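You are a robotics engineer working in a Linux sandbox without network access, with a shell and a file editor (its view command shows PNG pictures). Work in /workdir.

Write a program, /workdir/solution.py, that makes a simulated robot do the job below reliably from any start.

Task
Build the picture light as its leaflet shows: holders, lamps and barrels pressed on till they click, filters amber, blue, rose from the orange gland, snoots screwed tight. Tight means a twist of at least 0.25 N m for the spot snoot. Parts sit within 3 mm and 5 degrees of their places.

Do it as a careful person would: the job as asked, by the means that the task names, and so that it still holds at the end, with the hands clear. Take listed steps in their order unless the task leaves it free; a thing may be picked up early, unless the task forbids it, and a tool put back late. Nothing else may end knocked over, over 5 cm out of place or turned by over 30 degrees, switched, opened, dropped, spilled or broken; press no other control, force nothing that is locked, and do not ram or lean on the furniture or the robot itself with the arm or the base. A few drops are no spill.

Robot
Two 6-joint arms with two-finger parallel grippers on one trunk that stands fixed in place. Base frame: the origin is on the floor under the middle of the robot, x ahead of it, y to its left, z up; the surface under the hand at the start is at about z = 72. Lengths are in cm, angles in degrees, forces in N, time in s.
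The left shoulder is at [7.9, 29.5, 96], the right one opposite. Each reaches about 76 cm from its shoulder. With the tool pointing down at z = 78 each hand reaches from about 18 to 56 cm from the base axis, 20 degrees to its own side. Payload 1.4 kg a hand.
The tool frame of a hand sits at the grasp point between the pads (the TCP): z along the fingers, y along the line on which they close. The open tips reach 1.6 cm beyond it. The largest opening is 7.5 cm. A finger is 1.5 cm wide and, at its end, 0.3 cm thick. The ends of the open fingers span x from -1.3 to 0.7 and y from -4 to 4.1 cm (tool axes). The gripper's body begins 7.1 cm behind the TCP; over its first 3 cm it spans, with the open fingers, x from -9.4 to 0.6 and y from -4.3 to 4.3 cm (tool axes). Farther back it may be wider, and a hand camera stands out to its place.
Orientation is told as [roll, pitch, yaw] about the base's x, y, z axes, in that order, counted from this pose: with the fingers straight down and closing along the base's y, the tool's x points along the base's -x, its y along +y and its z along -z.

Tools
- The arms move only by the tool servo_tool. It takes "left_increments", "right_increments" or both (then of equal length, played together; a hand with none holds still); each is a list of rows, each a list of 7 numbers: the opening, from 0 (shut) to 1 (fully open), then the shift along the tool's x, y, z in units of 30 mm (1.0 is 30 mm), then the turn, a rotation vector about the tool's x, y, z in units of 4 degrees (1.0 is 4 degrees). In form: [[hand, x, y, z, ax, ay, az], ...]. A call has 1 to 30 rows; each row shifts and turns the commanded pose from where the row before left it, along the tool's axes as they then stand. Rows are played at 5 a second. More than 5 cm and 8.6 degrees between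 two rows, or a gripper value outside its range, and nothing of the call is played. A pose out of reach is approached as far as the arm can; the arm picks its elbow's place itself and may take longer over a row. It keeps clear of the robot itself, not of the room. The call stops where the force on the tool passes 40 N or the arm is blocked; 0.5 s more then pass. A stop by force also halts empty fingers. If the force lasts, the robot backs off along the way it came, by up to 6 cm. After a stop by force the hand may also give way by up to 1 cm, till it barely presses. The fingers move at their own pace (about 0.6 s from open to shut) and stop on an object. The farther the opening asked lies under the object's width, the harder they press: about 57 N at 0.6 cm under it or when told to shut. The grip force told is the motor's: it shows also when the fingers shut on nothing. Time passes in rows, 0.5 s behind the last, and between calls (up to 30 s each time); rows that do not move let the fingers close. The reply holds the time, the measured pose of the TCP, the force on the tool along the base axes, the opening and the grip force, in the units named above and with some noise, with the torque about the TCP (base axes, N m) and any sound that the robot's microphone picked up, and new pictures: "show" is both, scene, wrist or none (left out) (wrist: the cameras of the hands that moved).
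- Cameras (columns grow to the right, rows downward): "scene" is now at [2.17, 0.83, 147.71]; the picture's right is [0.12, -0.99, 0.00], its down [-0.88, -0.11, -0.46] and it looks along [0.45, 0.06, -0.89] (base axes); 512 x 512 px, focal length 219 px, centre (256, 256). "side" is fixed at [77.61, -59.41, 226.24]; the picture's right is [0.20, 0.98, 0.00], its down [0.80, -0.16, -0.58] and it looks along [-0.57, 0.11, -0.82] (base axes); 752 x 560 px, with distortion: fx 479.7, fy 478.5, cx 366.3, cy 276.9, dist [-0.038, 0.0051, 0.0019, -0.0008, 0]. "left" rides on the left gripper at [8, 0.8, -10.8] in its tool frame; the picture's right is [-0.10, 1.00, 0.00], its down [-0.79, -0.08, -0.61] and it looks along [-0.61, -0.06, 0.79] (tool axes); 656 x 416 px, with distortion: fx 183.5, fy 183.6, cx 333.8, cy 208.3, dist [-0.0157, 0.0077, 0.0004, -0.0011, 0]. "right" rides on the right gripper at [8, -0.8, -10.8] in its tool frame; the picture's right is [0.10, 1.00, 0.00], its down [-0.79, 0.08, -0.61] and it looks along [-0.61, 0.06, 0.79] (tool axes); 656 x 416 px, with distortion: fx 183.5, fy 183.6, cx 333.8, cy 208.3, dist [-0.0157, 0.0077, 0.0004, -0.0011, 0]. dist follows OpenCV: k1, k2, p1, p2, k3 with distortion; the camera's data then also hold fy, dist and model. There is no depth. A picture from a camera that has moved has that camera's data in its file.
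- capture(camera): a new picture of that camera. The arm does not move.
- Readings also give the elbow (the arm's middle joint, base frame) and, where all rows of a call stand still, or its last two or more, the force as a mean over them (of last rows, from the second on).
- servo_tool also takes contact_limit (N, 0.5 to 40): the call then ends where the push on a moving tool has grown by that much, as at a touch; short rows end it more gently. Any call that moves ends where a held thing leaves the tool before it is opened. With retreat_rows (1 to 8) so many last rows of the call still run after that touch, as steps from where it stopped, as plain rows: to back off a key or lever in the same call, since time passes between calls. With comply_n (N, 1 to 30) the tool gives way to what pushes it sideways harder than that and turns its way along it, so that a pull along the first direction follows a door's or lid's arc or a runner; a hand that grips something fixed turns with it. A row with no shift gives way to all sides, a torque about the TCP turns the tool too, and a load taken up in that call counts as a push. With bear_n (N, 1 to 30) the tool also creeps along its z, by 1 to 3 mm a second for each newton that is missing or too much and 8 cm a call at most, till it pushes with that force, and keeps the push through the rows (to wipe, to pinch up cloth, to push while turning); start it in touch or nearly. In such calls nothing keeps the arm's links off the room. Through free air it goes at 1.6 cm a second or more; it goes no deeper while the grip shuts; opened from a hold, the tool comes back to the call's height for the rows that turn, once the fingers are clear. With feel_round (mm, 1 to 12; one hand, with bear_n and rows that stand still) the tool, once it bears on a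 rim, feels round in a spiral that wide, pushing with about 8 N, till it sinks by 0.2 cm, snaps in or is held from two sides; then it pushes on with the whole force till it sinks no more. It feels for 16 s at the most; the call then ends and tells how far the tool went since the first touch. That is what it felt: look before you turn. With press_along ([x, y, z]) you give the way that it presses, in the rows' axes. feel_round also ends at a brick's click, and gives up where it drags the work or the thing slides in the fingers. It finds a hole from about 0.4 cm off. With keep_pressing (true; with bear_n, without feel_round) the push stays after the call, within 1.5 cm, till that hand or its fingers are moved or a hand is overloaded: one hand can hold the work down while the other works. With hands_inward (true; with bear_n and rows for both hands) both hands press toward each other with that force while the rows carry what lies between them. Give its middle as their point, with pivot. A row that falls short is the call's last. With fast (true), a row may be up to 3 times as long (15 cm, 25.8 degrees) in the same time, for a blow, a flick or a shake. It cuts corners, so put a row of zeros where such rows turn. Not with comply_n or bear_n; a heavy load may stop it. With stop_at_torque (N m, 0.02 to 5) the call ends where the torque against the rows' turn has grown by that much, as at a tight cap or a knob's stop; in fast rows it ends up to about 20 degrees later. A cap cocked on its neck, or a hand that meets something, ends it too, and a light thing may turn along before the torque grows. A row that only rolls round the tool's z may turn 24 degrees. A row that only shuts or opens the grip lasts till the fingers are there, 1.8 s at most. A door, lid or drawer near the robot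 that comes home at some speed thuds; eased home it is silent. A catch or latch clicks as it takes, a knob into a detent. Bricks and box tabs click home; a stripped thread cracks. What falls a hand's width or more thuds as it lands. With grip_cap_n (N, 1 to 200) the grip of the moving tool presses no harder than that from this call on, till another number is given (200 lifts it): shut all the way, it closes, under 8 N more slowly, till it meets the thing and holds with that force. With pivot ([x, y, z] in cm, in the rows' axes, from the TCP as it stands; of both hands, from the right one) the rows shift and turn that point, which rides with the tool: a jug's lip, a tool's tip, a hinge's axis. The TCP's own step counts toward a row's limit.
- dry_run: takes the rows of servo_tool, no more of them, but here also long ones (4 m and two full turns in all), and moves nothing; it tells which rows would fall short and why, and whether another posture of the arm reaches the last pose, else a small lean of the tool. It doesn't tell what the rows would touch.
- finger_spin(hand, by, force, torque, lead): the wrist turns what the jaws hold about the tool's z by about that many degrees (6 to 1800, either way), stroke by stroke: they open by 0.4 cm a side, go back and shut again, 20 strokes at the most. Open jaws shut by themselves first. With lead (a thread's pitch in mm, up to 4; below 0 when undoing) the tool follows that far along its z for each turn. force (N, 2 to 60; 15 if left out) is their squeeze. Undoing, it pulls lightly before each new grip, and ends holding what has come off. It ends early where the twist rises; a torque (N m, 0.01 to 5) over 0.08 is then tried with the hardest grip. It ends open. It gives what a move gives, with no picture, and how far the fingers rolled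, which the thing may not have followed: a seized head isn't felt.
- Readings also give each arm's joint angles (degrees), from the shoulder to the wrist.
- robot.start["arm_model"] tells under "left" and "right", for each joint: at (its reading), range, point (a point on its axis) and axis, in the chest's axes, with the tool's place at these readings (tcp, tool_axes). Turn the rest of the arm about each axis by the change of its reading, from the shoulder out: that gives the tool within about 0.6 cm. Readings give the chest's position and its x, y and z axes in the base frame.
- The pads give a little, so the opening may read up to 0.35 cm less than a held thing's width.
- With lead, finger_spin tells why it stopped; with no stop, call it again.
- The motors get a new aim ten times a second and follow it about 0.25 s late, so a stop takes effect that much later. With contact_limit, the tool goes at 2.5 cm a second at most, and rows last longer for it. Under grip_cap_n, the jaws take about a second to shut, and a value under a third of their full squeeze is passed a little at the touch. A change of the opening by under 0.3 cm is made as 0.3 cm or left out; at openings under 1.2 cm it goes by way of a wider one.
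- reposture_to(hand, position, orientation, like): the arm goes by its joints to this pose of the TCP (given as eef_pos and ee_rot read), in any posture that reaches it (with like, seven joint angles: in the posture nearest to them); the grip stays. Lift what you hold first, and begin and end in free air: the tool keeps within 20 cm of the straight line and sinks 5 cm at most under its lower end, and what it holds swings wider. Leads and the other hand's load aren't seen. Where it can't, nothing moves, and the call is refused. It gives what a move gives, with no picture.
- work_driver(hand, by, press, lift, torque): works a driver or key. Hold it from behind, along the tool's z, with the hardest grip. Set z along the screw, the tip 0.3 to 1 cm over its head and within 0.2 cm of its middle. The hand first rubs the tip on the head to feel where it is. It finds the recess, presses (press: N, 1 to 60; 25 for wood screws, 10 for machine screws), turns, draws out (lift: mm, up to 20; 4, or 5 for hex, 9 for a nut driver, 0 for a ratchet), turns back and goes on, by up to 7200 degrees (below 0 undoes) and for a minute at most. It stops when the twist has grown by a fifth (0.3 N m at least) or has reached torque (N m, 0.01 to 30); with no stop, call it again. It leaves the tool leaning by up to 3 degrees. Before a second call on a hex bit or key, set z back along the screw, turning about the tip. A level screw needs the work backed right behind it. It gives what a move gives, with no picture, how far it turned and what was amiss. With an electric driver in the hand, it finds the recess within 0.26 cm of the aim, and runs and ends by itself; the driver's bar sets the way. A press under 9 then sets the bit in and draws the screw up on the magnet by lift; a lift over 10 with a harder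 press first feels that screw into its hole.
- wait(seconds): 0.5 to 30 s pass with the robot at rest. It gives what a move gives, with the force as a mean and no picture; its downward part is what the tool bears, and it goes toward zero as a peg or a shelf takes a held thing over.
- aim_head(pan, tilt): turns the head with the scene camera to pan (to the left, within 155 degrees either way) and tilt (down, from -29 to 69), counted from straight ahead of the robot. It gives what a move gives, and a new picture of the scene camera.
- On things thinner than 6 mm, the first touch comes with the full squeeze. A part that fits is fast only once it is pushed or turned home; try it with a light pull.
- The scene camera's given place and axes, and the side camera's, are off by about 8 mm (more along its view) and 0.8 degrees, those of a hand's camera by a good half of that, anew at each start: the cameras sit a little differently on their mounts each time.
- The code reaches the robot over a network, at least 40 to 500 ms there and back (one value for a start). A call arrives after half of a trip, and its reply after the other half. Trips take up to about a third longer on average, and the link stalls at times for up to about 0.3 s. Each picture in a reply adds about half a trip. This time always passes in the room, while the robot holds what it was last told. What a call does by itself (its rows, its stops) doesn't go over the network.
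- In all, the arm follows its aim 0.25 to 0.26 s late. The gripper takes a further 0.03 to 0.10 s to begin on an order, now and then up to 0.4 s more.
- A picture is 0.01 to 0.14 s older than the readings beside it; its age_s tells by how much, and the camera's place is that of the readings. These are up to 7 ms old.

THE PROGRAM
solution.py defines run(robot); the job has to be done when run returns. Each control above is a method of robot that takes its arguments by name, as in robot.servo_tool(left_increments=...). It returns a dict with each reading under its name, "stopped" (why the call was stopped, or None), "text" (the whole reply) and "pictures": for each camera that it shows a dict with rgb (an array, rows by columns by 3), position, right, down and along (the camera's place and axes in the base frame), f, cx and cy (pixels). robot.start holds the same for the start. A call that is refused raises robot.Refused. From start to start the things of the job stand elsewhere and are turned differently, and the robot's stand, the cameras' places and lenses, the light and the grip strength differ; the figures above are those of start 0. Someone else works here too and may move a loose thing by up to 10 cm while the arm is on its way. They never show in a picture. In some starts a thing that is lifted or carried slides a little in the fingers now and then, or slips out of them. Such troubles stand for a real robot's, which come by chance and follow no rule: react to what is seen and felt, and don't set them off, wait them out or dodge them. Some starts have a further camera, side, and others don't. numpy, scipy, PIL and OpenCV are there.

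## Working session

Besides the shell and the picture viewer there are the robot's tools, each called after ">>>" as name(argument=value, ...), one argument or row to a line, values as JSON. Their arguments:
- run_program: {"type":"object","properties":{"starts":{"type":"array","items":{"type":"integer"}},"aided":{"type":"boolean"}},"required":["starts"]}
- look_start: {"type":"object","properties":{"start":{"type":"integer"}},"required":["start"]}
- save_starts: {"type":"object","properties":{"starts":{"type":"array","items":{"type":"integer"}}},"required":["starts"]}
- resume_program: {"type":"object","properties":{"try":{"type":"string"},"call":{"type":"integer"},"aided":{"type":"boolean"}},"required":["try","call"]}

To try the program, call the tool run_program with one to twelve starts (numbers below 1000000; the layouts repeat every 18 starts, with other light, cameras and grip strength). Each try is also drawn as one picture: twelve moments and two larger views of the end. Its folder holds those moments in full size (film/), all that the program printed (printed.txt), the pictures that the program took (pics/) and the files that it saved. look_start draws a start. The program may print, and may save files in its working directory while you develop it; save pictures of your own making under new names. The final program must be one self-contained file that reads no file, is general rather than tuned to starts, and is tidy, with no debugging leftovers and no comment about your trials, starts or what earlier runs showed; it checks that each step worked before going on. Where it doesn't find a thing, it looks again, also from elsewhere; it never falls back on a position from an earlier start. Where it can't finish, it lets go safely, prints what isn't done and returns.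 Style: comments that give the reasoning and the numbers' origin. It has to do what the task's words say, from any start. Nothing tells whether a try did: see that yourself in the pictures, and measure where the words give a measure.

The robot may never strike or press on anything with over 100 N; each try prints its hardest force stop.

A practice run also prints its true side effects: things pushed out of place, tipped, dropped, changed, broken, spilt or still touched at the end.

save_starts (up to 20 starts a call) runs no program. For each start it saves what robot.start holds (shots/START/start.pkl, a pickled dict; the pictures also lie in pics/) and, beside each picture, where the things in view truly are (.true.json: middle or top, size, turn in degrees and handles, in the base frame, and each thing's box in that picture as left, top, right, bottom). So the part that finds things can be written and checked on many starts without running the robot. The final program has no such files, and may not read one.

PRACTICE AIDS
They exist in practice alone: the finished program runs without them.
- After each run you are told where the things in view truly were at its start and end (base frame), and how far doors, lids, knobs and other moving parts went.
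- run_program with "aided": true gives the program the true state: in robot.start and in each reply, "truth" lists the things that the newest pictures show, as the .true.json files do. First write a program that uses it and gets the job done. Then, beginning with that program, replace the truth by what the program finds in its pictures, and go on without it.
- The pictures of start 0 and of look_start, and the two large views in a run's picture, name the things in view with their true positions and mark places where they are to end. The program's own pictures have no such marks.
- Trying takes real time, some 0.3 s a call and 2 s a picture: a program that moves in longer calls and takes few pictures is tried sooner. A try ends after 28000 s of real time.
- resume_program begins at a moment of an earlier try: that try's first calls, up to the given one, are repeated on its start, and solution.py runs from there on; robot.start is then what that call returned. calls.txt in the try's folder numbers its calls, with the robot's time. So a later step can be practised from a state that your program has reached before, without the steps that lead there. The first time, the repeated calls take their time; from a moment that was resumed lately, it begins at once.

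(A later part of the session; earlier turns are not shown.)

```bash
cd /workdir; cat dev/src/60_plan.py dev/src/70_handling.py
```

```text
# ---------------------------------------------------------------------------
# Planning: which hand takes a part how, and whether it must be put down on the way
# ---------------------------------------------------------------------------

# A way to hold a part: the fingers close across the z axis of `frame`, from one of the
# azimuths round it. The frame's origin lies `depth` down the pads, which read `width`.
Hold = namedtuple("Hold", "frame depth width azimuths", defaults=[np.arange(0, 360, 10)])
# hold: the one with which the part is mounted
# socket, seat: the part that takes it, and its own underside's height in that part's frame
# entry: how far above its seat its end meets the socket's rim
# tilt:  degrees that its top leans away from the arm as it enters. With one edge low it
#        finds the rim from twice as far off; a peg and a ring need opposite edges low.
# leans: the hand's least and greatest lean at the seat, from the part's axis. Between them
#        the camera sees the socket past the part.
Kind = namedtuple("Kind", "hold socket seat entry tilt leans")
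FILTER = Kind(Hold(pose(1.3 * Z), 1.15, 4.6), "barrel", 4.35, 0.6, 0, (0, 35))
KINDS = {"holder": Kind(Hold(pose(4.5 * Z), 0.6, 4.9), "bar", 1.45, 1.15, -4, (0, 50)),
         "lamp": Kind(Hold(pose(3.25 * Z), 0.4, 3.38), "holder", 5.05, 0.5, -3, (-20, 45)),
         "barrel": Kind(Hold(pose(3.6 * Z), 0.4, 4.88), "holder", 5.0, 0.95, 5, (10, 50)),
         "amber": FILTER, "blue": FILTER, "rose": FILTER,
         "snoot": Kind(Hold(pose(1.4 * Z), 0.6, 5.58), "barrel", 4.2, 0.75, 6.5, (10, 45))}
# To draw a holder out of a corner: across its foot either way, or from end to end.
# To get a lamp off its face: with the fingertips, further down its reflector.
SPARE_HOLDS = {"holder": [Hold(pose(1.85 * Z), 0.8, 5.1, (90, 270)), Hold(pose(1.85 * Z), 0.8, 2.4, (0, 180)),
                          Hold(pose(2.975 * Z, turn(0, 90)), 0.4, 5.85, (0, 180))],
               "lamp": [Hold(pose(2.7 * Z), 1.35, 3.25)]}
KEYED = ("holder", "lamp")  # their plugs are oblong, and go in either way round
CLICKING = ("holder", "lamp", "barrel")
FILTERS = ("amber", "blue", "rose")  # in their order from the gland
# The ways in which a part rests: tilt of its axis, turn about that axis, and the risk
# (as a cost) that it falls over or rolls when it is put down so.
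RESTS = {"holder": [(0, 0, 3), (68, 90, 0), (92, 0, 0.5), (180, 0, np.inf)],
         "lamp": [(0, 0, np.inf), (68, 90, 1), (180, 0, np.inf)],
         "barrel": [(0, 0, 0), (90, 0, 3), (180, 0, 1)], "snoot": [(0, 0, 0), (90, 0, 4), (180, 0, 1)],
         **{colour: [(0, 0, 0), (90, 0, 6), (180, 0, 1)] for colour in FILTERS}}
TOPPLING = {"lamp": [(112, 90, 6)]}  # set down so, a lamp falls onto its side
HARDEST = 37  # N: the hardest steady push, since the robot stops at 40
APPROACH = 6.0  # cm that the hand comes straight down
# The cost of one more grasp, and of standing a lamp on a holder for it, against that of a cramped grasp.
PUTTING_DOWN, STANDING_BY = 2.5, 10
# A round part that lies tipped turns by some degrees as the fingers close, which a picture hardly shows.
UNSURE_GRIP = 8


def resting(kind, tilt, roll):
    """The part's pose when it rests on the plane z = 0 with its middle over the origin."""
    part = Thing(kind, pose(rotation=turn(1, tilt) @ turn(2, roll)))
    return shifted(part.frame, -np.r_[part.middle[:2], apply(part.frame, part.corners)[:, 2].min()])


def grip_at(hold, lean, azimuth):
    """The part's pose in the tool frame (or a stack of them) when it is held so."""
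    axes = turn(2, azimuth) @ turn(1, -lean) @ FINGERS_DOWN
    return inverse(hold.frame @ pose(-axes @ [-0.3, 0, hold.depth], axes))  # the pads' middle is at x = -0.3


def grips_of(kind, hold):
    azimuth, lean = (grid.ravel() for grid in np.meshgrid(hold.azimuths, np.arange(-175, 180, 10)))
    grips = grip_at(hold, lean, azimuth)
    # No wider piece of the part, such as a holder's foot, may come between the fingers.
    hand = Thing("hand", pose(), hand_solids(hold.width + 0.3))
    return grips[clearance(apply(grips, outline(SHAPES[kind], 1.2) if kind == "holder" else Thing(kind, pose()).corners), [hand]) > 0]


def lean_of(grips):
    """The hand's lean from the part's axis, positive where it lowers the camera."""
    return np.degrees(np.arctan2(-grips[..., 0, 2], -grips[..., 2, 2]))


def cramp(bench, arm, tools, opening, but, push=0.0):
    """How risky it is to work at these tool poses, coming from above (inf: impossible)."""
    costs = np.full(len(tools), np.inf)
    live = np.flatnonzero(tools[:, 2, 2] < -0.45)  # leaning further, the hand's body meets the board
    poses = np.stack([shifted(tools[live], up * Z) for up in (0, 1.5, APPROACH + 1)], 1)
    joints = backward(arm.base, poses)
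    # To push, the soft joints are aimed some centimetres lower, and that aim must be allowed too.
    aims = np.concatenate([joints, joints[:, :1] + arm.lead(joints[:, :1], poses[:, :1, :3, 3], -(push + 2) * Z)], 1)
    reach, trunk = (joint_room(aims) + [0, 0, 0, 3]).min(1), trunk_room(arm, aims).min(1)
    kept = (reach > 0) & (trunk > 0.5)
    live, poses, joints, reach, trunk = (values[kept] for values in (live, poses, joints, reach, trunk))
    if not len(live):
        return costs
    floors = [bench.table, bench.board]
    others = [*bench.scene(*but, *floors), *bench.around]
    fingers = apply(poses, finger_points(opening))
    # The fingers come to within 2 mm of where they are sent; the body's model is rougher.
    room = np.minimum(clearance(fingers, others).min(1),
                      clearance(apply(poses, BODY_POINTS), floors + others).min(1) - 0.3)
    floor = clearance(fingers[:, 0], floors)
    tilt = angle_between(poses[:, 0, :3, 2], -Z)
    cost = (4 * np.exp(-room / 0.5) + 0.7 * np.exp(-floor / 0.3) + 2 * np.exp(-reach / 5) + 4 * np.exp(-trunk)
            + (tilt / 60)**2 + (joints[:, 0, 4] / 60)**2 + (joints[:, 0, 5] / 200)**2)
    for step in (inverse(failed) @ poses[:, 0] for failed in arm.failed):
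        cost += 4 * np.exp(-np.sum(step[:, :3, 3]**2, 1) / 9 - (3 - np.trace(step[:, :3, :3], axis1=1, axis2=2)) / 0.2)
    costs[live] = np.where((room > 0.15) & (floor > 0), cost, np.inf)
    return costs


def pick_opening(hold):
    return min(hold.width + 2.2, FULL_OPENING)


def seat_of(bench, kind, slot):
    """Where the part belongs: upright in its socket as that now stands."""
    socket = bench.bar.frame @ pose([(slot - 1) * PITCH, 0, 0]) if kind == "holder" else \
        bench.stations[slot][KINDS[kind].socket].frame
    place = socket[:3, 3] + socket[:3, 2] * KINDS[kind].seat
    return pose(place, turn(2, heading(socket[:3, 0])))


def tilted(arm, kind, frame):
    """The frame with the tilt that this kind of part has as it enters."""
    across = unit(np.cross(Z, frame[:3, 3] - arm.base[:3, 3]))
    return nudged(frame, np.r_[0, 0, 0, KINDS[kind].tilt * across])


def seat_costs(bench, arm, kind, slot, grips, keyed=True):
    """For each grip, the cost of mounting the part with it, and the part's turn that gives it."""
    least, most = KINDS[kind].leans
    lean = lean_of(grips)
    excess = np.abs(lean - np.clip(lean, least, most))
    usable = np.flatnonzero(excess < 9)
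    keyed = keyed and kind in KEYED
    turns = np.arange(0, 360, 180 if keyed else 10)
    seats = seat_of(bench, kind, slot) @ pose(rotation=turn(2, turns))
    entries = np.array([tilted(arm, kind, shifted(seat, [0, 0, KINDS[kind].entry])) for seat in seats])
    own, costs = bench.stations[slot].values(), np.full((len(grips), len(turns)), np.inf)
    # A round part's grips differ only in their lean, so one of each is worked out.
    _, first, same = np.unique((np.arange(len(grips)) if keyed else lean)[usable].round(1),
                               return_index=True, return_inverse=True)
    if len(usable):
        tools = [(frames @ inverse(grips[usable[first]])[:, None]).reshape(-1, 4, 4) for frames in (seats, entries)]
        worst = np.maximum(*(cramp(bench, arm, poses, KINDS[kind].hold.width + 1.4, own, push)
                             for poses, push in zip(tools, (HARDEST * (kind in CLICKING), 8))))
        costs[usable] = worst.reshape(len(first), -1)[same]
    # The lower the camera, the less it tells of how far off the socket is.
    costs += ((np.maximum(lean - 25, 0) / 14)**2 + (excess / 4)**2)[:, None]
    return costs.min(1), turns[costs.argmin(1)]


def free_spots(bench, but, count=10):
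    """Places on the bare board with the most room round them, some way apart."""
    local = np.stack(np.meshgrid(np.arange(-36, 29, 1.5), np.arange(-11, 11.1, 1.5), [0.5]), -1).reshape(-1, 3)
    spots = apply(bench.board.frame, local)
    racks = Thing("racks", bench.board.frame, bench.board.solids[1:])
    room = clearance(spots[:, None], [racks, *bench.scene(*but, bench.table, bench.board)], enough=7)
    room -= 0.01 * np.hypot(spots[:, 0] - 36, spots[:, 1] / 2)  # rather where both hands work at ease
    along, behind, _ = apply(inverse(bench.bar.frame), spots).T
    room[(np.abs(along) < 21) & (behind > 0)] = 0  # the light will grow in front of these
    chosen = []
    while len(chosen) < count and (room.max() > 3.4 or not chosen):
        chosen.append(spots[room.argmax()] - 0.5 * Z)
        room[np.linalg.norm(spots - chosen[-1], axis=1) < 5] = 0
    return chosen


def handling(bench, part, frames, grips, hold, slant=0.4):
    """The cost of taking or leaving the part at these poses: by pose, arm and grip."""
    tools = frames[:, None] @ inverse(grips)
    # Unless the fingers close about level, the upper one comes down on the part.
    slants = np.abs(tools[..., 2, 1])
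    level = slants < slant
    costs = np.full((len(frames), 2, len(grips)), np.inf)
    for k, arm in enumerate(bench.arms):
        costs[:, k][level] = cramp(bench, arm, tools[level], pick_opening(hold), [part]) + (slants[level] / 0.25)**2
    return costs


class Plan:
    """The cost still to come of holding a part with each arm and grip, on its way to a slot.

    With no slot, the part is only to get to an open place.
    """

    def __init__(self, bench, part, slot):
        self.bench, self.part, self.slot, self.hold = bench, part, slot, KINDS[part.kind].hold
        self.grips = grips_of(part.kind, self.hold)
        self.costs = np.full((2, len(self.grips)), np.inf) if slot is None else \
            np.array([seat_costs(bench, arm, part.kind, slot, self.grips)[0] for arm in bench.arms])
        leans = lean_of(self.grips).round()
        self.alike = leans == np.unique(leans)[:, None]
        if part.kind == "lamp" and part.middle[2] < BOARD_TOP + 5:
            # On the floor, the turn of its plug is not known; an unlucky one means standing it on a holder.
            self.pool(self.costs, lambda costs: np.minimum(costs, costs.min(1, keepdims=True) + STANDING_BY).mean(1))
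        self.stops, self.onward, self.by_stop = np.zeros((0, 4, 4)), np.zeros(0), np.inf
        self.doubt = UNSURE_GRIP * (part.kind not in KEYED and 0.7 < abs(part.frame[2, 2]) < 0.985)
        # What is round rests at any turn about its axis, and so does a lamp on its side.
        self.spins = pose(rotation=turn(2, np.arange(0, 360, 180 if part.kind == "holder" else 10)))

    def pool(self, costs, summary):
        """Give the grips that differ only by a turn of the part one cost."""
        for same in self.alike:
            costs[:, same] = summary(costs[:, same])[:, None]

    def allow_stops(self):
        """Add the ways by which the part is put down and taken anew, up to three times."""
        kind, spots, frames, risks = self.part.kind, free_spots(self.bench, [self.part]), [], []
        for tilt, roll, risk in RESTS[kind] + TOPPLING.get(kind, []):
            headings = [0] if kind not in KEYED and tilt in (0, 180) else np.arange(0, 360 if tilt else 180, 22.5)
            rests = pose(rotation=turn(2, np.array(headings))) @ resting(kind, tilt, roll)
            if risk < np.inf:
                frames += [shifted(rests, spot) for spot in spots]
                risks += [risk] * (len(rests) * len(spots))
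        self.stops = np.concatenate(frames)
        moves = np.concatenate([handling(self.bench, self.part, some, self.grips, self.hold, 0.05) for some in frames])
        for _ in range(3):
            later = moves + (0 if self.slot is None else self.costs)
            self.onward = later.min((1, 2)) + risks + PUTTING_DOWN
            self.by_stop = (moves + self.onward[:, None, None]).min(0)
            if kind != "holder":
                self.pool(self.by_stop, lambda costs: costs.min(1))
            self.costs = np.minimum(self.costs, self.by_stop)

    def leaving(self, grip, hold, drop=0.0):
        """The cost of leaving the part with this grip: by stop, arm and turn of the part."""
        return handling(self.bench, self.part, shifted(self.stops, drop * Z), grip @ self.spins, hold)

    def first_grasp(self):
        """The whole cost, and the arm, hold and grip with which to take the part where it lies."""
        options = []
        kind = self.part.kind
        spares = SPARE_HOLDS.get(kind, []) if len(self.stops) and (kind == "holder" or self.part.frame[2, 2] < -0.9) else []
        for hold in [self.hold, *spares]:
            grips = self.grips if hold is self.hold else grips_of(kind, hold)
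            picks = handling(self.bench, self.part, self.part.frame[None], grips, hold)[0]
            costs = picks + (np.minimum(self.costs + self.doubt, self.by_stop) if hold is self.hold else np.inf)
            if spares:
                # These grips have not been weighed for the stops yet. A lamp's differ only in their lean.
                groups = np.arange(len(grips)) if kind == "holder" else lean_of(grips).round()
                usable = np.argsort(picks.min(0))[:np.isfinite(picks.min(0)).sum()]
                for group in list(dict.fromkeys(groups[usable]))[:30]:
                    same = groups == group
                    onward = self.leaving(grips[same][0], hold) + self.onward[:, None, None]
                    costs[:, same] = np.minimum(costs[:, same], picks[:, same] + onward.min((0, 2))[:, None] + 1)
            side, k = np.unravel_index(costs.argmin(), costs.shape)
            options.append((costs.min(), self.bench.arms[side], hold, grips[k]))
        return min(options, key=lambda option: option[0])

    def best_stop(self, arm):
        """The cost and the pose of the best place for the arm to put the part down, as it now holds it."""
        if not len(self.stops):
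            self.allow_stops()
        options = []
        for drop in (0, 0.6):  # where the fingertips would meet the board first, the part falls the last millimetres
            totals = self.leaving(self.part.grip, self.part.hold, drop)[:, self.bench.arms.index(arm)]
            totals += np.minimum(self.onward, 99)[:, None] + 6 * drop
            stop, k = np.unravel_index(totals.argmin(), totals.shape)
            options.append((totals.min(), shifted(self.stops[stop], drop * Z) @ inverse(self.spins[k])))
        return min(options, key=lambda option: option[0])


def any_stop(bench, arm):
    """A pose in which the held part just touches the bare board, whether it will stay so or topple."""
    part, tools = arm.held, []
    points = np.concatenate([apply(part.grip, part.corners), finger_points(FULL_OPENING) + 0.2 * Z])
    for spot in free_spots(bench, []):
        for lean, yaw in product((0, 20, 40), range(-120, 121, 30)):
            tool = leaning(arm, spot, lean, yaw)
            tools.append(shifted(tool, (spot[2] - apply(tool, points)[:, 2].min() + 0.05) * Z))
    return tools[cramp(bench, arm, np.array(tools), pick_opening(part.hold), []).argmin()] @ part.grip

# ---------------------------------------------------------------------------
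# Taking a part and putting it down
# ---------------------------------------------------------------------------

LYING = (0.6, 0.6, 0.05, 0.3, 0.3, 8)  # how far a resting part may be off where it was seen


def stand_up(bench):
    """Set all that is built upright on the bar."""
    for slot, station in enumerate(bench.stations):
        for kind, part in station.items():
            part.frame = seat_of(bench, kind, slot)


def true_spin(views, part, others):
    """How a holder is turned about its own axis. Its round head matches at any turn, so a fit may miss that."""
    spins = [pose(rotation=turn(2, spin)) for spin in np.arange(0, 180, 7.5 if part.kind == "holder" else 180)]
    scores = [edge_match(views, part.at(part.frame @ spin), others, lattice(0.2, 0.1)).max() for spin in spins]
    return spins[np.argmax(scores) if max(scores) > scores[0] + 0.08 else 0]


def see_held(bench, view, fresh=False):
    """Measure how the held part sits in the fingers. Tells whether it shows there.

    One picture hardly tells the distance. So a part fresh from the board is taken to be at
    the height that it had there, and later it is taken to slide only downwards.
    """
    held = view.arm.held
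    held.grip = held.grip @ true_spin([view], held.at(view.tool @ held.grip), bench.scene())
    axes, fits = turn(2, heading(view.tool[:3, 1]) - 90), []
    for sunk, swung in [(0, 0), (0, 0), (0.5, 0), (1, 0), *((sunk, swung) for sunk in (0, 0.6) for swung in (-24, -12, 12, 24))]:
        # The grasp tells the part's tilt better than a picture does, so at first it is kept.
        spread = ((0.3, 0.3, 0.03) if fresh else (0.02, 0.1, 0.3)) + ((2, 2, 3) if fits else (0.2, 0.4, 1 + 2 * fresh))
        held.frame = shifted(view.tool @ pose(rotation=turn(1, swung)) @ held.grip, -sunk * Z)
        pivot = pose((held.frame @ held.hold.frame)[:3, 3], axes)
        share = fit_things([view], [held], bench.scene(), spread, (5, 4, 3, 2, 1.5), pivot)
        # Before a cluttered ground a wrong pose may fit fairly, so a slide or a swing must show clearly.
        bonus = (0.15, 0.08, -0.15 * (share < 0.8))[min(len(fits), 2)]
        fits.append((share + bonus, inverse(view.tool) @ held.frame))
        if len(fits) > 1 and max(fit[0] for fit in fits) > 0.7:
            break
    note("held", held.kind, np.round([fit[0] for fit in fits], 2), "lean", lean_of(max(fits, key=lambda fit: fit[0])[1]).round(1), "moved", max(fits, key=lambda fit: fit[0])[1][:3, 3] - held.grip[:3, 3])
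    share, grip = max(fits, key=lambda fit: fit[0])
    held.grip = grip if share > 0.35 else held.grip
    held.frame = view.tool @ held.grip
    return share > 0.35


def find_bar(bench, views, reach):
    """Fit the bar anew within this reach, with all that is built on it. Returns how well it shows."""
    bar, others = bench.bar, bench.scene(bench.bar, *bench.built)
    guesses = [bar.at(bar.frame @ pose(rotation=turn(2, yaw))) for yaw in np.arange(-3 * reach, 3.1 * reach, 1.5)]
    score, guess = best_guesses(views, guesses, others, lattice(reach, 0.1 + 0.015 * reach))[0]
    bar.frame = guess.frame
    stand_up(bench)
    fit_things(views, [bar], bench.scene(), (0.3, 0.3, 0.001, 0.001, 0.001, 1), (4, 3, 2, 1.5))
    stand_up(bench)
    return score


def fit_to_bar(bench, view):
    """Correct the view by the bar, which stands loose and may have slid. Returns the share of it that fits."""
    held = [view.arm.held] if view.arm.held else []
    share = fit_camera(view, [bench.bar], bench.scene() + held)[0]
    if share < 0.8:
        before, camera = bench.bar.frame, view.camera
        view.place()
        find_bar(bench, [view], 1.5)
        anew = fit_camera(view, [bench.bar], bench.scene() + held)[0]
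        note("bar slid?", round(share, 2), round(anew, 2), bench.bar.frame[:2, 3] - before[:2, 3], to_vector(bench.bar.frame[:3, :3] @ before[:3, :3].T))
        if anew > max(share + 0.1, 0.5):
            return anew
        bench.bar.frame = before
        stand_up(bench)
        view.place(camera)
    return share


def look_round(bench, arm, fresh=False):
    """A picture from where the arm is, by which its model and its hold are set right."""
    view = arm.view()
    if arm.held:
        see_held(bench, view, fresh)
    shares = fit_camera(view, [bench.bar, bench.board], [*bench.scene(), *filter(None, [arm.held])])
    note("round", shares)
    bench.bar_lost |= shares[0] < 0.25
    arm.trust(view)
    return view


def plug_turn(view, lamp):
    """How clearly the lamp's plug shows (0.2 to 0.7 if it does), and how far it is turned.

    The plug is a light oblong on a darker ground, at its place within the reflector's rim. The
    reflector's highlight has far more contrast, so only the directions of the edges count.
    """
    slopes = view.slopes.mean(-1)
    directions = slopes / np.hypot(np.linalg.norm(slopes, axis=-1, keepdims=True), 0.03)
    middle = view.pixels(lamp.frame[:3, 3])
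    shifts = lattice(16, 0.5)[:, None, :2]  # pixels: out here, the hands may be 1.4 cm off each other

    def match(solid, spin, polarity):
        """A score for each size and shift of the solid's outline."""
        thing = Thing("lamp", lamp.frame @ pose(rotation=turn(2, spin)), [solid])
        points, normals, _ = Edges.expected(view, thing, [], 1.5)
        pixels = view.pixels(apply(thing.frame, points))
        inwards = normals * np.sign(np.sum(normals * (pixels.mean(0) - pixels), 1))[:, None]
        found = np.array([cv2.remap(directions, np.float32(middle + size * (pixels - middle) + shifts), None, cv2.INTER_LINEAR)
                          for size in (0.92, 0.98, 1.04)])
        along = np.sum(found * inwards[:, ::-1] * [1, -1], -1)
        return np.mean(polarity(np.sum(found * inwards, -1)) - np.abs(along), -1)

    rim = match(lamp.solids[2], 0, np.abs)
    scores = np.array([np.max(match(lamp.solids[0], spin, np.positive) + 0.5 * rim) for spin in range(0, 180, 3)])
    # The best turn must stand out from those more than 25 degrees off it.
    best, apart = scores.argmax(), wrapped(np.arange(60) - scores.argmax(), 60)
    near = np.maximum(scores - scores[best] + 0.06, 0) * (np.abs(apart) < 5)
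    return scores[best] - scores[np.abs(apart) > 8].max(), 3 * (best + np.average(apart, weights=near))


def see_plug(bench, arm):
    """Hold the lamp out to the other camera, to learn how its plug is turned.

    The reflector hides the plug from above, and on the board it stands in its own shade.
    """
    lamp = arm.held
    # The plug points across to the other arm, where that can look at it within 20 degrees of its axis.
    across = turn(2, -80 * arm.outward) @ turn(1, -80) @ turn(2, np.arange(0, 360, 10))
    heights = np.array([91, 96, 101])
    choices = backward(arm.base, pose([38, 0, 0] + heights[:, None, None] * Z, across) @ inverse(lamp.grip))
    bench.clear_away(arm.other)
    roomy = (arm_room(arm, choices, arm.state.width, bench.obstacles(arm)) > 2.5) & (trunk_room(arm, choices) > 1)
    merits = np.minimum(joint_room(choices), 12) - 0.5 * heights[:, None] - 0.03 * np.abs(choices - arm.joints).max(-1) - 99 * ~roomy
    bench.move(arm, choices[np.unravel_index(merits.argmax(), merits.shape)])
    lamp.frame = arm.tool @ lamp.grip
    for lean, yaw in ((70, 90), (60, 110), (60, 80)):
        view = bench.look_at(arm.other, lamp.frame[:3, 3], 16, lean, yaw * arm.outward)
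        lead, spin = plug_turn(view, lamp) if view else (0, 0)
        note("plug", round(lead, 2), round(spin, 1), lamp.frame[:3, 3], view and angle_between(lamp.frame[:3, 3] - view.eye, lamp.frame[:3, 2]).round())
        if lead > 0.15:
            lamp.grip = lamp.grip @ pose(rotation=turn(2, spin))
            return
    raise Trouble("the lamp's plug does not show clearly")


def go_above(bench, arm, tool, height, push=2):
    """Travel to a height over the tool pose, and make sure that the robot would go on down."""
    arm.task = tool
    above = backward(arm.base, shifted(tool, height * Z))
    ready = with_elbow(arm.base, above, backward(arm.base, tool)[2])  # the elbow may then rest on the way down
    bench.travel(arm, ready if abs(np.sum((ready - above)[1:4])) < 4 and joint_room(ready) > 0 else above)
    if not arm.allows(arm.line_to(tool), push):
        raise Trouble("the robot will not take its hand there")


def reach_for(arm, tool):
    """Bring the open hand down to the tool pose, again if it stops off it."""
    for _ in range(4):
        path = arm.line_to(shifted(tool, max(arm.tool[2, 3] - tool[2, 3] - 1.5, 2) * Z), tool)
        miss, last_step = arm.come_down(path, contact_limit=20), path[-1] - path[-2]
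        note("reach", miss, "step", last_step, "lag", arm.state.lag, "lean", to_vector(arm.tool[:3, :3] @ tool[:3, :3].T))
        lags = np.clip(np.sign(last_step) * arm.state.lag, 0.6 * FRICTION, 1.3 * FRICTION)
        arm.friction += 0.5 * (np.abs(last_step) > 0.8) * (lags - arm.friction)
        if -0.33 < miss[2] < 0.13 and np.hypot(*miss[:2]) < 0.3:  # a little high, the tips miss a filter
            return
    if np.linalg.norm(miss) > 0.6:
        raise Trouble("the hand is held up on its way")


def least_likeness(part):
    """How well one picture must show a part at its known place. A lamp mirrors, and shows fainter."""
    return 0.33 if part.kind == "lamp" else 0.42


def recognise(bench, views, part, least_score):
    """Fit the part anew where it lies, give or take a centimetre. Tells whether it shows there."""
    others, seen = [Thing("desk", bench.board.frame), *bench.scene(part)], as_seen(part.kind, part.frame)
    shifts = lattice(1, 0.08)
    scores = edge_match(views, seen, others, shifts) - 0.05 * np.linalg.norm(shifts, axis=1)
    seen.frame = shifted(seen.frame, shifts[scores.argmax()])
    seen.frame = seen.frame @ true_spin(views, seen, others)
    round_and_upright = part.kind != "holder" and abs(part.frame[2, 2]) > 0.99
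    fit_things(views, [seen], others, (*LYING[:5], 0.01 if round_and_upright else LYING[5]), (5, 4, 3, 2, 1.5))
    score = edge_match(views, seen, others, lattice(0.1 * (len(views) > 1), 0.1), apart=True)[0]
    note("seen", len(views), score.round(2), seen.frame[:3, 3] - part.frame[:3, 3], to_vector(seen.frame[:3, :3] @ part.frame[:3, :3].T))
    if score > least_score:
        part.frame = seen.frame
    return score > least_score


def look_again(bench, part, least_score):
    """Where the part did not show from above, something may have been in the way. If not, it counts as missing."""
    views = views_of(bench, part.middle, 19)
    if not views or not recognise(bench, views, part, least_score):
        bench.lose(part)
        raise Trouble(f"the {part.kind} is not where it was")


def take(bench, arm, part, hold, grip, least_score):
    """Go to the part, see that it is still there, grasp it and lift it."""
    part.hold, part.tries, arm.opening = hold, 0, pick_opening(hold)
    go_above(bench, arm, part.frame @ inverse(grip), APPROACH)
    if not recognise(bench, [look_round(bench, arm)], part, least_score):
        look_again(bench, part, least_score)
        go_above(bench, arm, part.frame @ inverse(grip), APPROACH)
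        look_round(bench, arm)
    reach_for(arm, part.frame @ inverse(grip))
    bench.lose(part)  # till it is safe in the fingers
    arm.grip(0)
    note("width", arm.state.width)
    if abs(arm.state.width - part.hold.width) > 0.45:
        raise Trouble(f"the fingers did not close on the {part.kind} as planned")
    # The fingers draw the part to their middle and square it to their faces.
    grip = inverse(arm.tool) @ part.frame
    centre = grip @ part.hold.frame
    squared = nudged(centre, np.r_[0, -centre[1, 3], 0, np.degrees(np.cross(centre[:3, 2], unit(centre[:3, 2] * [1, 0, 1])))])
    part.grip, arm.held = squared @ inverse(centre) @ grip, part
    arm.follow(arm.line_to(shifted(arm.tool, [0, 0, 4])), 1.5)
    arm.task = bench.last_place = None
    look_round(bench, arm, fresh=True)


def let_go(arm):
    """Open the fingers a little and lift them off."""
    width, arm.held = arm.state.width, None
    arm.grip(width + 1.4)
    arm.follow(arm.line_to(shifted(arm.tool, APPROACH * Z)), 1.5)
    arm.task = None


def put_down(bench, arm, frame):
    part = arm.held
    go_above(bench, arm, frame @ inverse(part.grip), 4)
    look_round(bench, arm)
    tool = frame @ inverse(part.grip)
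    with suppress(Trouble):  # a touch may end the way down
        arm.come_down(arm.line_to(shifted(tool, Z), shifted(tool, -0.25 * Z)), contact_limit=20)
    miss = (arm.tool - tool)[:3, 3]
    note("put down", miss)
    if miss[2] > 0.6 + 0.4 * part.tries:  # failed tries may have swung the part in the fingers
        raise Trouble(f"something lies under the {part.kind}")
    part.frame = shifted(frame, miss * [1, 1, 0])
    part.frame = laid_flat(bench, part)
    bench.loose.append(part)
    let_go(arm)
    if not recognise(bench, [look_round(bench, arm)], part, least_likeness(part)):
        look_again(bench, part, least_likeness(part))
```

```bash
cd /workdir; cat dev/src/90_main.py dev/src/55_bench.py
```

```text
# ---------------------------------------------------------------------------
# The job
# ---------------------------------------------------------------------------

EASY = 4  # up to this cost, no better way is looked for
# Besides planned checks, a fit may fail outright on a picture that shows nothing of what is expected.
SETBACKS = (Trouble, ValueError, IndexError, cv2.error)


def back_off(bench):
    """After trouble: learn whether the hands still hold their parts, and raise them."""
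    for arm in bench.arms:
        arm.failed, arm.task = arm.failed + [arm.task] * (arm.task is not None), None
        if arm.held and abs(arm.state.width - arm.held.hold.width) > 0.5:
            bench.last_place, arm.held = arm.tool[:3, 3], None
        if not arm.held and arm.state.grip > 5:
            with suppress(Trouble):
                arm.grip(arm.state.width + 2)
        if arm_room(arm, arm.joints, arm.state.width, bench.scene(), enough=6) < 5:
            with suppress(Trouble):
                arm.follow(arm.line_to(shifted(arm.tool, APPROACH * Z)), 1.0, contact_limit=25)


class Stage:
    """One step of the leaflet: a part of this kind goes on at each of the slots."""

    def __init__(self, bench, kind, slots):
        self.bench, self.kind, self.all_slots = bench, kind, slots
        self.plan, self.spare, self.troubles, self.last_trouble = None, {}, 0, "too many steps"

    @property
    def slots(self):
        return [slot for slot in self.all_slots if self.kind not in self.bench.stations[slot]]

    @property
    def unfinished(self):
        stations = self.bench.stations
        return [slot for slot in self.all_slots if slot in self.slots or not stations[slot][self.kind].fast]

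    def fetch(self, plan):
        """Take up the part of this plan."""
        cost, arm, hold, grip = plan.first_grasp()
        if cost > EASY:
            plan.allow_stops()
            cost, arm, hold, grip = plan.first_grasp()
        note("FETCH", self.kind, plan.part.middle, "tilt", int(angle_between(plan.part.frame[:3, 2], Z)), "slot", plan.slot, arm.side, "cost", round(cost, 1), "lean", lean_of(grip).round(), "width", hold.width)
        if cost == np.inf:
            self.bench.lose(plan.part)
            raise Trouble(f"no hand can get at the {self.kind}")
        self.plan = plan
        # A part that is found at its place again and again is there, though it shows badly.
        take(self.bench, arm, plan.part, hold, grip, least_likeness(plan.part) - 0.03 * min(self.troubles, 4))

    def choose(self):
        """Share out the parts among the slots, and begin with the easiest."""
        parts = [part for part in self.bench.loose if part.kind == self.kind]
        plans = [{slot: Plan(self.bench, part, slot) for slot in self.slots} for part in parts]
        costs = [{slot: min(plan.first_grasp()[0], 12) for slot, plan in own.items()} for own in plans]
        totals = {slots: sum(own[slot] for own, slot in zip(costs, slots)) for slots in permutations(self.slots, len(parts))}
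        best = min(totals, key=totals.get)
        k = min(range(len(parts)), key=lambda k: costs[k][best[k]])
        self.spare = {slot: min(total for slots, total in totals.items() if slots[k] == slot) - costs[k][slot]
                      for slot in self.slots}
        return plans[k][best[k]]

    def best_seat(self, arm, keyed):
        """The cost, slot and turn with which the held part is best mounted, minding the other parts."""
        seats = [(*(values[0] for values in seat_costs(self.bench, arm, self.kind, slot, arm.held.grip[None], keyed)), slot)
                 for slot in self.slots]
        return min(seats, key=lambda seat: seat[0] + self.spare[seat[2]])

    def set_aside(self, arm, limit=np.inf):
        """Put the held part down, unless that costs more than the limit."""
        cost, frame = self.plan.best_stop(arm)
        note("stop?", round(cost, 1), round(limit, 1), frame[:3, 3], int(angle_between(frame[:3, 2], Z)))
        if cost <= limit:
            put_down(self.bench, arm, frame if cost < np.inf else any_stop(self.bench, arm))
        return cost <= limit

    def stand_by(self, arm):
        """Stand a lamp with its pins in a holder's slot, to be taken from a side that suits its plug."""
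        lamp, (_, spin, slot) = arm.held, self.best_seat(arm, False)
        mounting = Mounting(self.bench, arm, slot, spin)
        mounting.enter(fix=False)
        lamp.frame = shifted(mounting.seat, KINDS["lamp"].entry * Z)
        self.bench.loose.append(lamp)
        let_go(arm)

    def deliver(self, arm):
        """Mount the held part, or put it down where it can be taken better."""
        bench, part = self.bench, arm.held
        cost, spin, slot = self.best_seat(arm, self.kind == "holder")
        # A part that sits askew between the pads, or has failed to go in, is better taken anew.
        askew = np.degrees(np.arcsin(part.grip[1, 2]))
        fit_for_mounting = part.hold is self.plan.hold and part.tries < 2
        cost = cost + self.plan.doubt + (askew / 3)**2 + 7 * part.tries if fit_for_mounting else np.inf
        if cost > EASY and self.set_aside(arm, cost):
            return
        part.tries += 1
        if self.kind == "lamp":
            see_plug(bench, arm)
            least, (cost, spin, slot) = cost, self.best_seat(arm, True)
            if cost > least + STANDING_BY:
                self.stand_by(arm)
                return
        note("MOUNT", self.kind, slot, "cost", round(cost, 1), "spin", spin)
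        Mounting(bench, arm, slot, spin).mount()
        part.frame, part.fast, part.turned = seat_of(bench, self.kind, slot), self.kind in CLICKING, 0
        bench.stations[slot][self.kind] = part
        let_go(arm)

    def inspect(self, slot, highest, steepest):
        """See that a part lies on its barrel within these bounds; if not, it is to be mounted anew."""
        bench, station = self.bench, self.bench.stations[slot]
        views = views_of(bench, station[self.kind].middle, 17, lean=25)
        mounted = station.pop(self.kind)
        fit_things(views, list(station.values()), bench.scene(), (0.12, 0.12, 0.04, 1.5, 1.5, 1.5), (4, 3, 2, 1.5),
                   station["holder"].frame @ pose(0.6 * Z))
        score, part = on_socket(bench, views, self.kind, slot)
        height, tilt = (part.frame - seat_of(bench, self.kind, slot))[2, 3], angle_between(part.frame[:3, 2], Z)
        note("INSPECT", self.kind, round(score, 2), round(height, 2), round(tilt, 1), len(views), truth_near(views[-1].arm.reply, part.middle, 1.5, self.kind))
        if score > 0.42 and height < highest and tilt < steepest:
            station[self.kind] = mounted
            return
        bench.loose += [part] * int(score > FOUND)
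        bench.last_place = part.middle
        raise Trouble(f"the {self.kind} does not lie as it should on its barrel")

    def finish(self, slot):
        """Make sure of a filter, or screw a snoot tight."""
        part = self.bench.stations[slot][self.kind]
        if self.kind == "snoot":
            # From the rim it drops in as it is turned. If it has not after four turns, its thread is not in.
            self.inspect(slot, OVER_FILTER if part.turned < 1400 else 0.45, 16)
            Screwing(self.bench, slot).tighten()
        else:
            # With one side on the rim, a filter is 0.3 cm too high and tilted by 8 degrees or more.
            self.inspect(slot, 0.22, 6)
            part.fast = True

    def step(self):
        bench = self.bench
        holding = [arm for arm in bench.arms if arm.held]
        placed = [slot for slot in self.unfinished if slot not in self.slots]
        if bench.bar_lost:
            find_bar_again(bench)
        elif holding:
            self.deliver(holding[0])
        elif placed:
            self.finish(placed[0])
        elif self.kind in bench.missing and (bench.last_place is not None or bench.missing.count(self.kind) == len(self.slots)):
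            find_again(bench, self.kind, self.slots, self.troubles)
            bench.last_place = None
            if bench.missing.count(self.kind) == len(self.slots):
                raise Trouble(f"no {self.kind} was found")
        else:
            self.fetch(self.choose())

    def carry_out(self):
        for _ in range(20 * len(self.all_slots)):
            if not self.unfinished or self.troubles > 5 + 3 * len(self.all_slots):
                break
            try:
                self.step()
            except SETBACKS as trouble:
                note("TROUBLE", trouble, "" if isinstance(trouble, Trouble) else traceback.format_exc())
                self.troubles, self.last_trouble = self.troubles + 1, trouble
                back_off(self.bench)
            after_step(self)
        return not self.unfinished


def clear_behind(bench):
    """Bring forward the parts that the growing light would put out of reach."""
    def ease(part):
        hold = KINDS[part.kind].hold
        return handling(bench, part, part.frame[None], grips_of(part.kind, hold), hold).min()

    for part in [part for part in bench.loose if part.kind != "holder"]:
        now = ease(part)
        for slot, station in enumerate(bench.stations):
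            for kind in list(KINDS)[:list(KINDS).index(part.kind) + 1]:
                station[kind] = Thing(kind, seat_of(bench, kind, slot))
        later = ease(part)
        bench.stations = [{}, {}, {}]
        if later > max(now + 2, EASY):
            stage = Stage(bench, part.kind, [])
            try:
                stage.fetch(Plan(bench, part, None))
            except SETBACKS:
                back_off(bench)
            empty_hands(stage)


def empty_hands(stage):
    """Put down what a hand holds: at a good place if that works, else wherever it comes to rest."""
    for arm in stage.bench.arms:
        for _ in range(3):
            try:
                if arm.held:
                    stage.set_aside(arm)
            except SETBACKS:
                back_off(stage.bench)


def prepare(bench):
    """Find everything; returns the leaflet's steps."""
    TAG[0] = "cal"
    views = calibrate(bench)
    TAG[0] = "survey"
    survey(bench, views)
    TAG[0] = "close"; pickle.dump(bench.calibration.numbers, open("cal.pkl", "wb"))
    order = find_gland(bench, views)
    find_neighbours(bench, views)
    find_parts(bench, views)
    if bench.missing:
        find_parts(bench, fitted(bench, overview(bench, 40)) + views)
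    TAG[0] = None; compare(bench); checkpoint("found", order)
    return order


def stages_for(bench, order):
    return [Stage(bench, kind, [order[FILTERS.index(kind)]] if kind in FILTERS else order) for kind in KINDS]


def build(bench):
    """Follow the leaflet, step by step. Returns what is left undone."""
    try:
        order = prepare(bench)
    except SETBACKS as trouble:
        return f"nothing is mounted, since {trouble}"
    clear_behind(bench)
    stages = stages_for(bench, order)
    for stage in stages:
        if not stage.carry_out():
            empty_hands(stage)
            left = ", ".join(f"{len(own.unfinished)} x {own.kind}" for own in stages if own.unfinished)
            return f"still to mount: {left} ({stage.last_trouble})"
    return None


def run(robot):
    bench = Bench(robot)
    undone = build(bench)
    for arm in bench.arms:
        with suppress(Trouble):
            bench.clear_away(arm)
    print(f"Not done: {undone}." if undone else "The picture light is built.")

# ---------------------------------------------------------------------------
# What is known of the bench, and moving among the things on it
# ---------------------------------------------------------------------------

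class Bench:
    """The arms, the bar with what is built on it, and the loose parts."""

    def __init__(self, robot):
        self.arms = left, right = Arm(robot, "left"), Arm(robot, "right")
        left.other, right.other = right, left
        self.calibration = Calibration(self.arms)
        self.bar, self.board = self.calibration.bar, self.calibration.board
        self.table = Thing("table", pose(), [block(90, 200, 64, TABLE_TOP, TABLE, at=(50, 0))])
        self.stations = [{}, {}, {}]  # for each slot of the bar, its parts by kind
        self.loose = []
        self.neighbours = []  # other people's things, between which a part may have fallen
        self.around = []  # what else must not be touched
        self.bar_lost = False
        self.last_place = None  # where a part that goes missing was last known to be

    @property
    def built(self):
        return [part for station in self.stations for part in station.values()]

    @property
    def missing(self):
        """The kinds of the parts whose places are not known, one entry for each part."""
        known = [part.kind for part in (*self.built, *self.loose, *(arm.held for arm in self.arms if arm.held))]
        return [kind for kind in KINDS for _ in range((1 if kind in FILTERS else 3) - known.count(kind))]

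    def lose(self, part):
        self.loose.remove(part)
        self.last_place = part.middle

    def scene(self, *but):
        """All that the cameras are expected to see, but for the things named."""
        things = [self.table, self.board, self.bar, *self.built, *self.loose, *self.neighbours, TRUNK]
        return [thing for thing in things if not any(thing is other for other in but)]

    def obstacles(self, arm):
        return [*self.scene(), *self.around, *limbs(arm.other)]

    def move(self, arm, joints, rest=3):
        """Take the arm, with what it holds, round everything to these joints."""
        carried = np.zeros((0, 3)) if arm.held is None else apply(arm.held.grip, arm.held.corners[::3])
        arm.follow(route(arm, joints, self.obstacles(arm), carried), 4.0 if arm.held is None else 3.0, rest)

    def travel(self, arm, joints):
        self.clear_away(arm.other)
        self.move(arm, joints)

    def clear_away(self, arm):
        """Park the arm at its own side, high enough for the other one to pass."""
        parked = np.array([25.0 * arm.outward, -22, 106, 75, 0, 0])
        if np.abs(arm.joints - parked).max() > 6:
            arm.adopt(arm.errors)
            self.move(arm, parked, rest=0)

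    def look_at(self, arm, target, distance, lean, yaw):
        """A picture of the target from about the wished side, or None if there is no way to take one."""
        if not arm.other.held:
            self.clear_away(arm.other)
        arm.adopt(arm.errors)
        choices = viewpoints(arm, np.array(target, float), distance, lean, yaw)[:200]
        roomy = (arm_room(arm, choices, FULL_OPENING, self.obstacles(arm)) >= 2.5) & (trunk_room(arm, choices) > 1)
        eyes = (forward(arm.base, choices) @ arm.mount)[:, :3, 3]
        roomy &= cast(np.array(target, float), unit(eyes - target), [TRUNK])[0] > np.linalg.norm(eyes - target, axis=1)
        for joints in choices[roomy][:4]:
            try:
                self.move(arm, joints)
                return arm.view()
            except Trouble:
                continue
        return None
```

```bash
cd /workdir; sed -n '/^\[1120 /,$p' runs/045_start96/out.txt | grep -vE "round|held|reach|width 5" | cut -c1-170 | head -120; grep -n "snoot" runs/045_start96/out.txt | head -20 | cut -c1-200
```

```text
[1122 2361s] stop? 4.6 inf [39.72  5.39 73.2 ] 0
[1127 2369s] put down [ 0.12 -0.11  0.  ]
[1130 2374s] seen 1 0.57 [-0.06  0.08 -0.05] [-0.07 -0.02  0.  ]
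[1130 2374s] TROUBLE no hand can get at the snoot 
[1140 2394s] socket fits [(np.float64(0.1), np.float64(0.0), np.float64(0.86)), (np.float64(0.2), np.float64(12.9), np.float64(0.5))]
[1140 2394s] on socket? 0 0.17
[1140 2394s] socket fits [(np.float64(0.04), np.float64(0.0), np.float64(0.76)), (np.float64(0.11), np.float64(13.0), np.float64(0.53))]
[1140 2394s] on socket? 1 0.16
[1144 2410s] seen 1 0.49 [-0.04 -0.04 -0.03] [-0.04  0.01  0.  ]
[1149 2423s] stop? 4.8 inf [39.72  5.39 73.2 ] 0
[1154 2431s] put down [ 0.02 -0.16 -0.02]
[1157 2436s] seen 1 0.59 [-0.07  0.09 -0.05] [-0.11 -0.02  0.  ]
[1157 2436s] TROUBLE no hand can get at the snoot 
[1167 2457s] socket fits [(np.float64(0.21), np.float64(0.1), np.float64(0.79)), (np.float64(0.2), np.float64(12.9), np.float64(0.53))]
[1167 2457s] on socket? 0 0.24
[1167 2457s] socket fits [(np.float64(0.03), np.float64(0.0), np.float64(0.82)), (np.float64(0.05), np.float64(13.0), np.float64(0.54))]
[1167 2457s] on socket? 1 0.04
[1171 2471s] seen 1 0.51 [-0.01 -0.01 -0.02] [-0.08  0.02  0.  ]
[1175 2480s] stop? 4.7 inf [39.72  5.39 73.2 ] 0
[1180 2488s] put down [ 0.05 -0.04 -0.04]
[1183 2492s] seen 1 0.6 [-0.08  0.05 -0.04] [-0.08 -0.03  0.  ]
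[1187 2503s] seen 1 0.55 [-0.08 -0.09 -0.04] [ 0.01 -0.   -0.  ]
[1193 2522s] stop? 5.3 inf [40.83 33.87 73.2 ] 0
[1198 2530s] put down [-0.05  0.16 -0.17]
[1201 2535s] seen 1 0.54 [-0.12  0.04 -0.04] [ 0.03 -0.    0.  ]
[1205 2546s] seen 1 0.5 [-0.04  0.03 -0.04] [-0.04  0.02  0.  ]
[1209 2555s] stop? 4.7 inf [39.72  5.39 73.2 ] 0
[1214 2562s] put down [-0.1  -0.05 -0.05]
[1217 2566s] seen 1 0.56 [-0.01  0.05 -0.05] [-0.11 -0.03  0.  ]
[1221 2576s] seen 1 0.48 [-0.33  0.11 -0.06] [ 0.01 -0.09 -0.  ]
[1225 2586s] stop? 4.9 inf [40.83 33.87 73.2 ] 0
[1230 2593s] put down [ 0.17  0.11 -0.21]
[1233 2597s] seen 1 0.49 [-0.14 -0.   -0.06] [ 0.01 -0.1  -0.  ]
[1237 2608s] seen 1 0.52 [-0.04  0.01 -0.03] [-0.07 -0.01  0.  ]
[1241 2616s] stop? 4.7 inf [39.72  5.39 73.2 ] 0
[1246 2623s] put down [-0.1   0.06 -0.07]
[1249 2628s] seen 1 0.57 [-0.1  -0.05 -0.06] [-0.09 -0.03  0.  ]
[1253 2638s] seen 1 0.5 [-0.06 -0.   -0.05] [ 0.02 -0.06 -0.  ]
[1257 2646s] stop? 4.9 inf [40.83 33.87 73.2 ] 0
[1262 2654s] put down [0.02 0.06 0.48]
[1265 2659s] seen 1 0.54 [-0.16  0.   -0.05] [ 0.02 -0.06 -0.  ]
[1269 2670s] seen 1 0.5 [-0.04 -0.01 -0.03] [-0.03  0.02  0.  ]
[1273 2679s] stop? 4.7 inf [39.72  5.39 73.2 ] 0
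[1278 2686s] put down [-0.23  0.04  0.03]
[1281 2691s] seen 1 0.6 [-0.07  0.06 -0.04] [-0.09 -0.    0.  ]
[1285 2700s] seen 1 0.53 [ 0.01 -0.07 -0.05] [-0.04 -0.06  0.  ]
[1289 2708s] stop? 4.7 inf [40.83 33.87 73.2 ] 0
[1294 2716s] put down [ 0.19  0.11 -0.14]
[1297 2721s] seen 1 0.48 [-0.14 -0.01 -0.06] [-0.   -0.09  0.  ]
[1301 2732s] seen 1 0.55 [-0.02  0.01 -0.02] [-0.1  -0.03  0.  ]
[1305 2740s] stop? 4.9 inf [39.72  5.39 73.2 ] 0
[1310 2748s] put down [-0.03  0.04 -0.07]
[1313 2752s] seen 1 0.58 [ 0.04  0.04 -0.05] [-0.08 -0.01  0.  ]
[1317 2761s] seen 1 0.48 [-0.03 -0.   -0.05] [ 0.01 -0.06 -0.  ]
[1321 2770s] stop? 4.7 inf [40.83 33.87 73.2 ] 0
[1326 2777s] put down [-0.13  0.18 -0.23]
[1329 2782s] seen 1 0.52 [-0.15  0.02 -0.06] [-0.01 -0.08 -0.  ]
[1333 2793s] seen 1 0.5 [-0.03  0.01 -0.03] [-0.03  0.01  0.  ]
[1337 2801s] stop? 4.6 inf [39.72  5.39 73.2 ] 0
[1342 2809s] put down [-0.    0.02 -0.09]
[1345 2813s] seen 1 0.58 [ 0.    0.12 -0.05] [-0.09  0.01  0.  ]
[1349 2823s] seen 1 0.48 [-0.08 -0.01 -0.05] [-0.02 -0.06 -0.  ]
[1353 2831s] stop? 4.7 inf [40.83 33.87 73.2 ] 0
[1358 2838s] put down [-0.05  0.21 -0.19]
[1361 2843s] seen 1 0.49 [-0.22 -0.02 -0.06] [ 0.02 -0.08  0.  ]
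[1365 2853s] seen 1 0.51 [-0.03 -0.   -0.03] [-0.05  0.02  0.  ]
[1369 2861s] stop? 4.6 inf [39.72  5.39 73.2 ] 0
[1374 2868s] put down [-0.03  0.24 -0.1 ]
[1377 2873s] seen 1 0.58 [-0.01 -0.03 -0.06] [-0.06 -0.    0.  ]
[1381 2883s] seen 1 0.46 [-0.04 -0.01 -0.05] [ 0.   -0.07 -0.  ]
[1386 2896s] stop? 4.7 inf [40.83 33.87 73.2 ] 0
[1391 2903s] put down [ 0.18  0.17 -0.18]
[1394 2908s] seen 1 0.48 [-0.13  0.05 -0.06] [ 0.   -0.09  0.  ]
[1398 2918s] seen 1 0.51 [-0.02  0.01 -0.03] [-0.05  0.01  0.  ]
[1402 2927s] stop? 4.6 inf [39.72  5.39 73.2 ] 0
[1407 2934s] put down [ 0.1   0.09 -0.05]
[1410 2938s] seen 1 0.56 [-0.04  0.08 -0.06] [-0.06 -0.01  0.  ]
[1414 2948s] seen 1 0.47 [-0.04 -0.04 -0.05] [-0.04 -0.05  0.  ]
[1418 2957s] stop? 4.7 inf [40.83 33.87 73.2 ] 0
[1423 2965s] put down [ 0.14  0.26 -0.22]
[1426 2970s] seen 1 0.46 [-0.2   0.03 -0.06] [ 0.  -0.1 -0. ]
[1430 2980s] seen 1 0.51 [-0.02 -0.   -0.03] [-0.04  0.01  0.  ]
[1437 3003s] stop? 4.7 inf [39.72  5.39 73.2 ] 0
[1442 3010s] put down [-0.1   0.14 -0.09]
[1445 3015s] seen 1 0.58 [-0.05  0.09 -0.05] [-0.08 -0.02  0.  ]
[1449 3024s] seen 1 0.47 [-0.06 -0.01 -0.05] [ 0.01 -0.05 -0.  ]
[1453 3033s] stop? 4.8 inf [40.83 33.87 73.2 ] 0
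[1458 3040s] put down [ 0.21  0.21 -0.17]
[1461 3045s] seen 1 0.51 [-0.3  -0.18 -0.05] [-0.   -0.06 -0.  ]
[1465 3056s] seen 1 0.5 [-0.04 -0.01 -0.03] [-0.04  0.01  0.  ]
[1469 3064s] GAVE UP snoot
[1469 3064s] stop? 4.7 inf [39.72  5.39 73.2 ] 0
[1474 3071s] put down [ 0.03  0.05 -0.05]
[1477 3076s] seen 1 0.59 [ 0.01  0.03 -0.05] [-0.09 -0.02  0.  ]
[1477 3076s] real 5545 cpu 529
7:[89 153s] lying? [42.01 38.66 72.  ] 0.87 snoot 0.88 ('snoot', 25)
11:[120 261s] RESULT snoot t24 e0.1 dt1 | holder t68 e0.3 dt-0 | holder t83 e0.2 dt1 MISSING []
492:[908 1855s] FETCH snoot [42.05 38.67 74.7 ] tilt 25 slot 0 left cost 11.7 lean 45.0 width 5.58
497:[918 1880s] held snoot [0.99 0.9 ] lean 44.8 moved [ 0.15 -0.06 -0.05]
500:[923 1892s] held snoot [0.98 0.89] lean 44.7 moved [-0.01 -0.02 -0.  ]
505:[927 1901s] FETCH snoot [51.34 31.89 74.84] tilt 0 slot 0 left cost 5.2 lean 5.0 width 5.58
512:[937 1932s] held snoot [1.15 1.08] lean 4.6 moved [-0.15  0.07  0.03]
515:[941 1935s] held snoot [1.15 1.08] lean 4.5 moved [-0.01 -0.01  0.03]
520:[945 1944s] FETCH snoot [62.11 33.64 74.73] tilt 0 slot 0 left cost inf lean -175.0 width 5.58
521:[945 1944s] TROUBLE no hand can get at the snoot 
528:[955 1964s] FETCH snoot [ 39.07 -12.65  74.92] tilt 0 slot 0 right cost 5.1 lean -5.0 width 5.58
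533:[965 1990s] held snoot [1.15 1.08] lean -3.4 moved [ 0.   -0.08 -0.01]
536:[969 1992s] held snoot [1.15 1.08] lean -3.4 moved [ 0.  0. -0.]
541:[973 2001s] FETCH snoot [ 39.43 -12.59  74.98] tilt 0 slot 2 right cost 1.0 lean 25.0 width 5.58
546:[981 2017s] held snoot [1.09 1.04] lean 25.7 moved [ 0.04 -0.08  0.  ]
548:[981 2017s] MOUNT snoot 2 cost 0.2 spin 230
549:[985 2021s] held snoot [1.12 1.05] lean 26.1 moved [0.01 0.02 0.05]
553:[987 2024s] held snoot [1.15 1.08] lean 26.3 moved [-0.01 -0.    0.  ]
556:[990 2031s] snoot down [0.23 0.1  1.52] 1.52(1.6 t5 b0)
559:[993 2040s] snoot 0.66(0.8 t1 b1)
```

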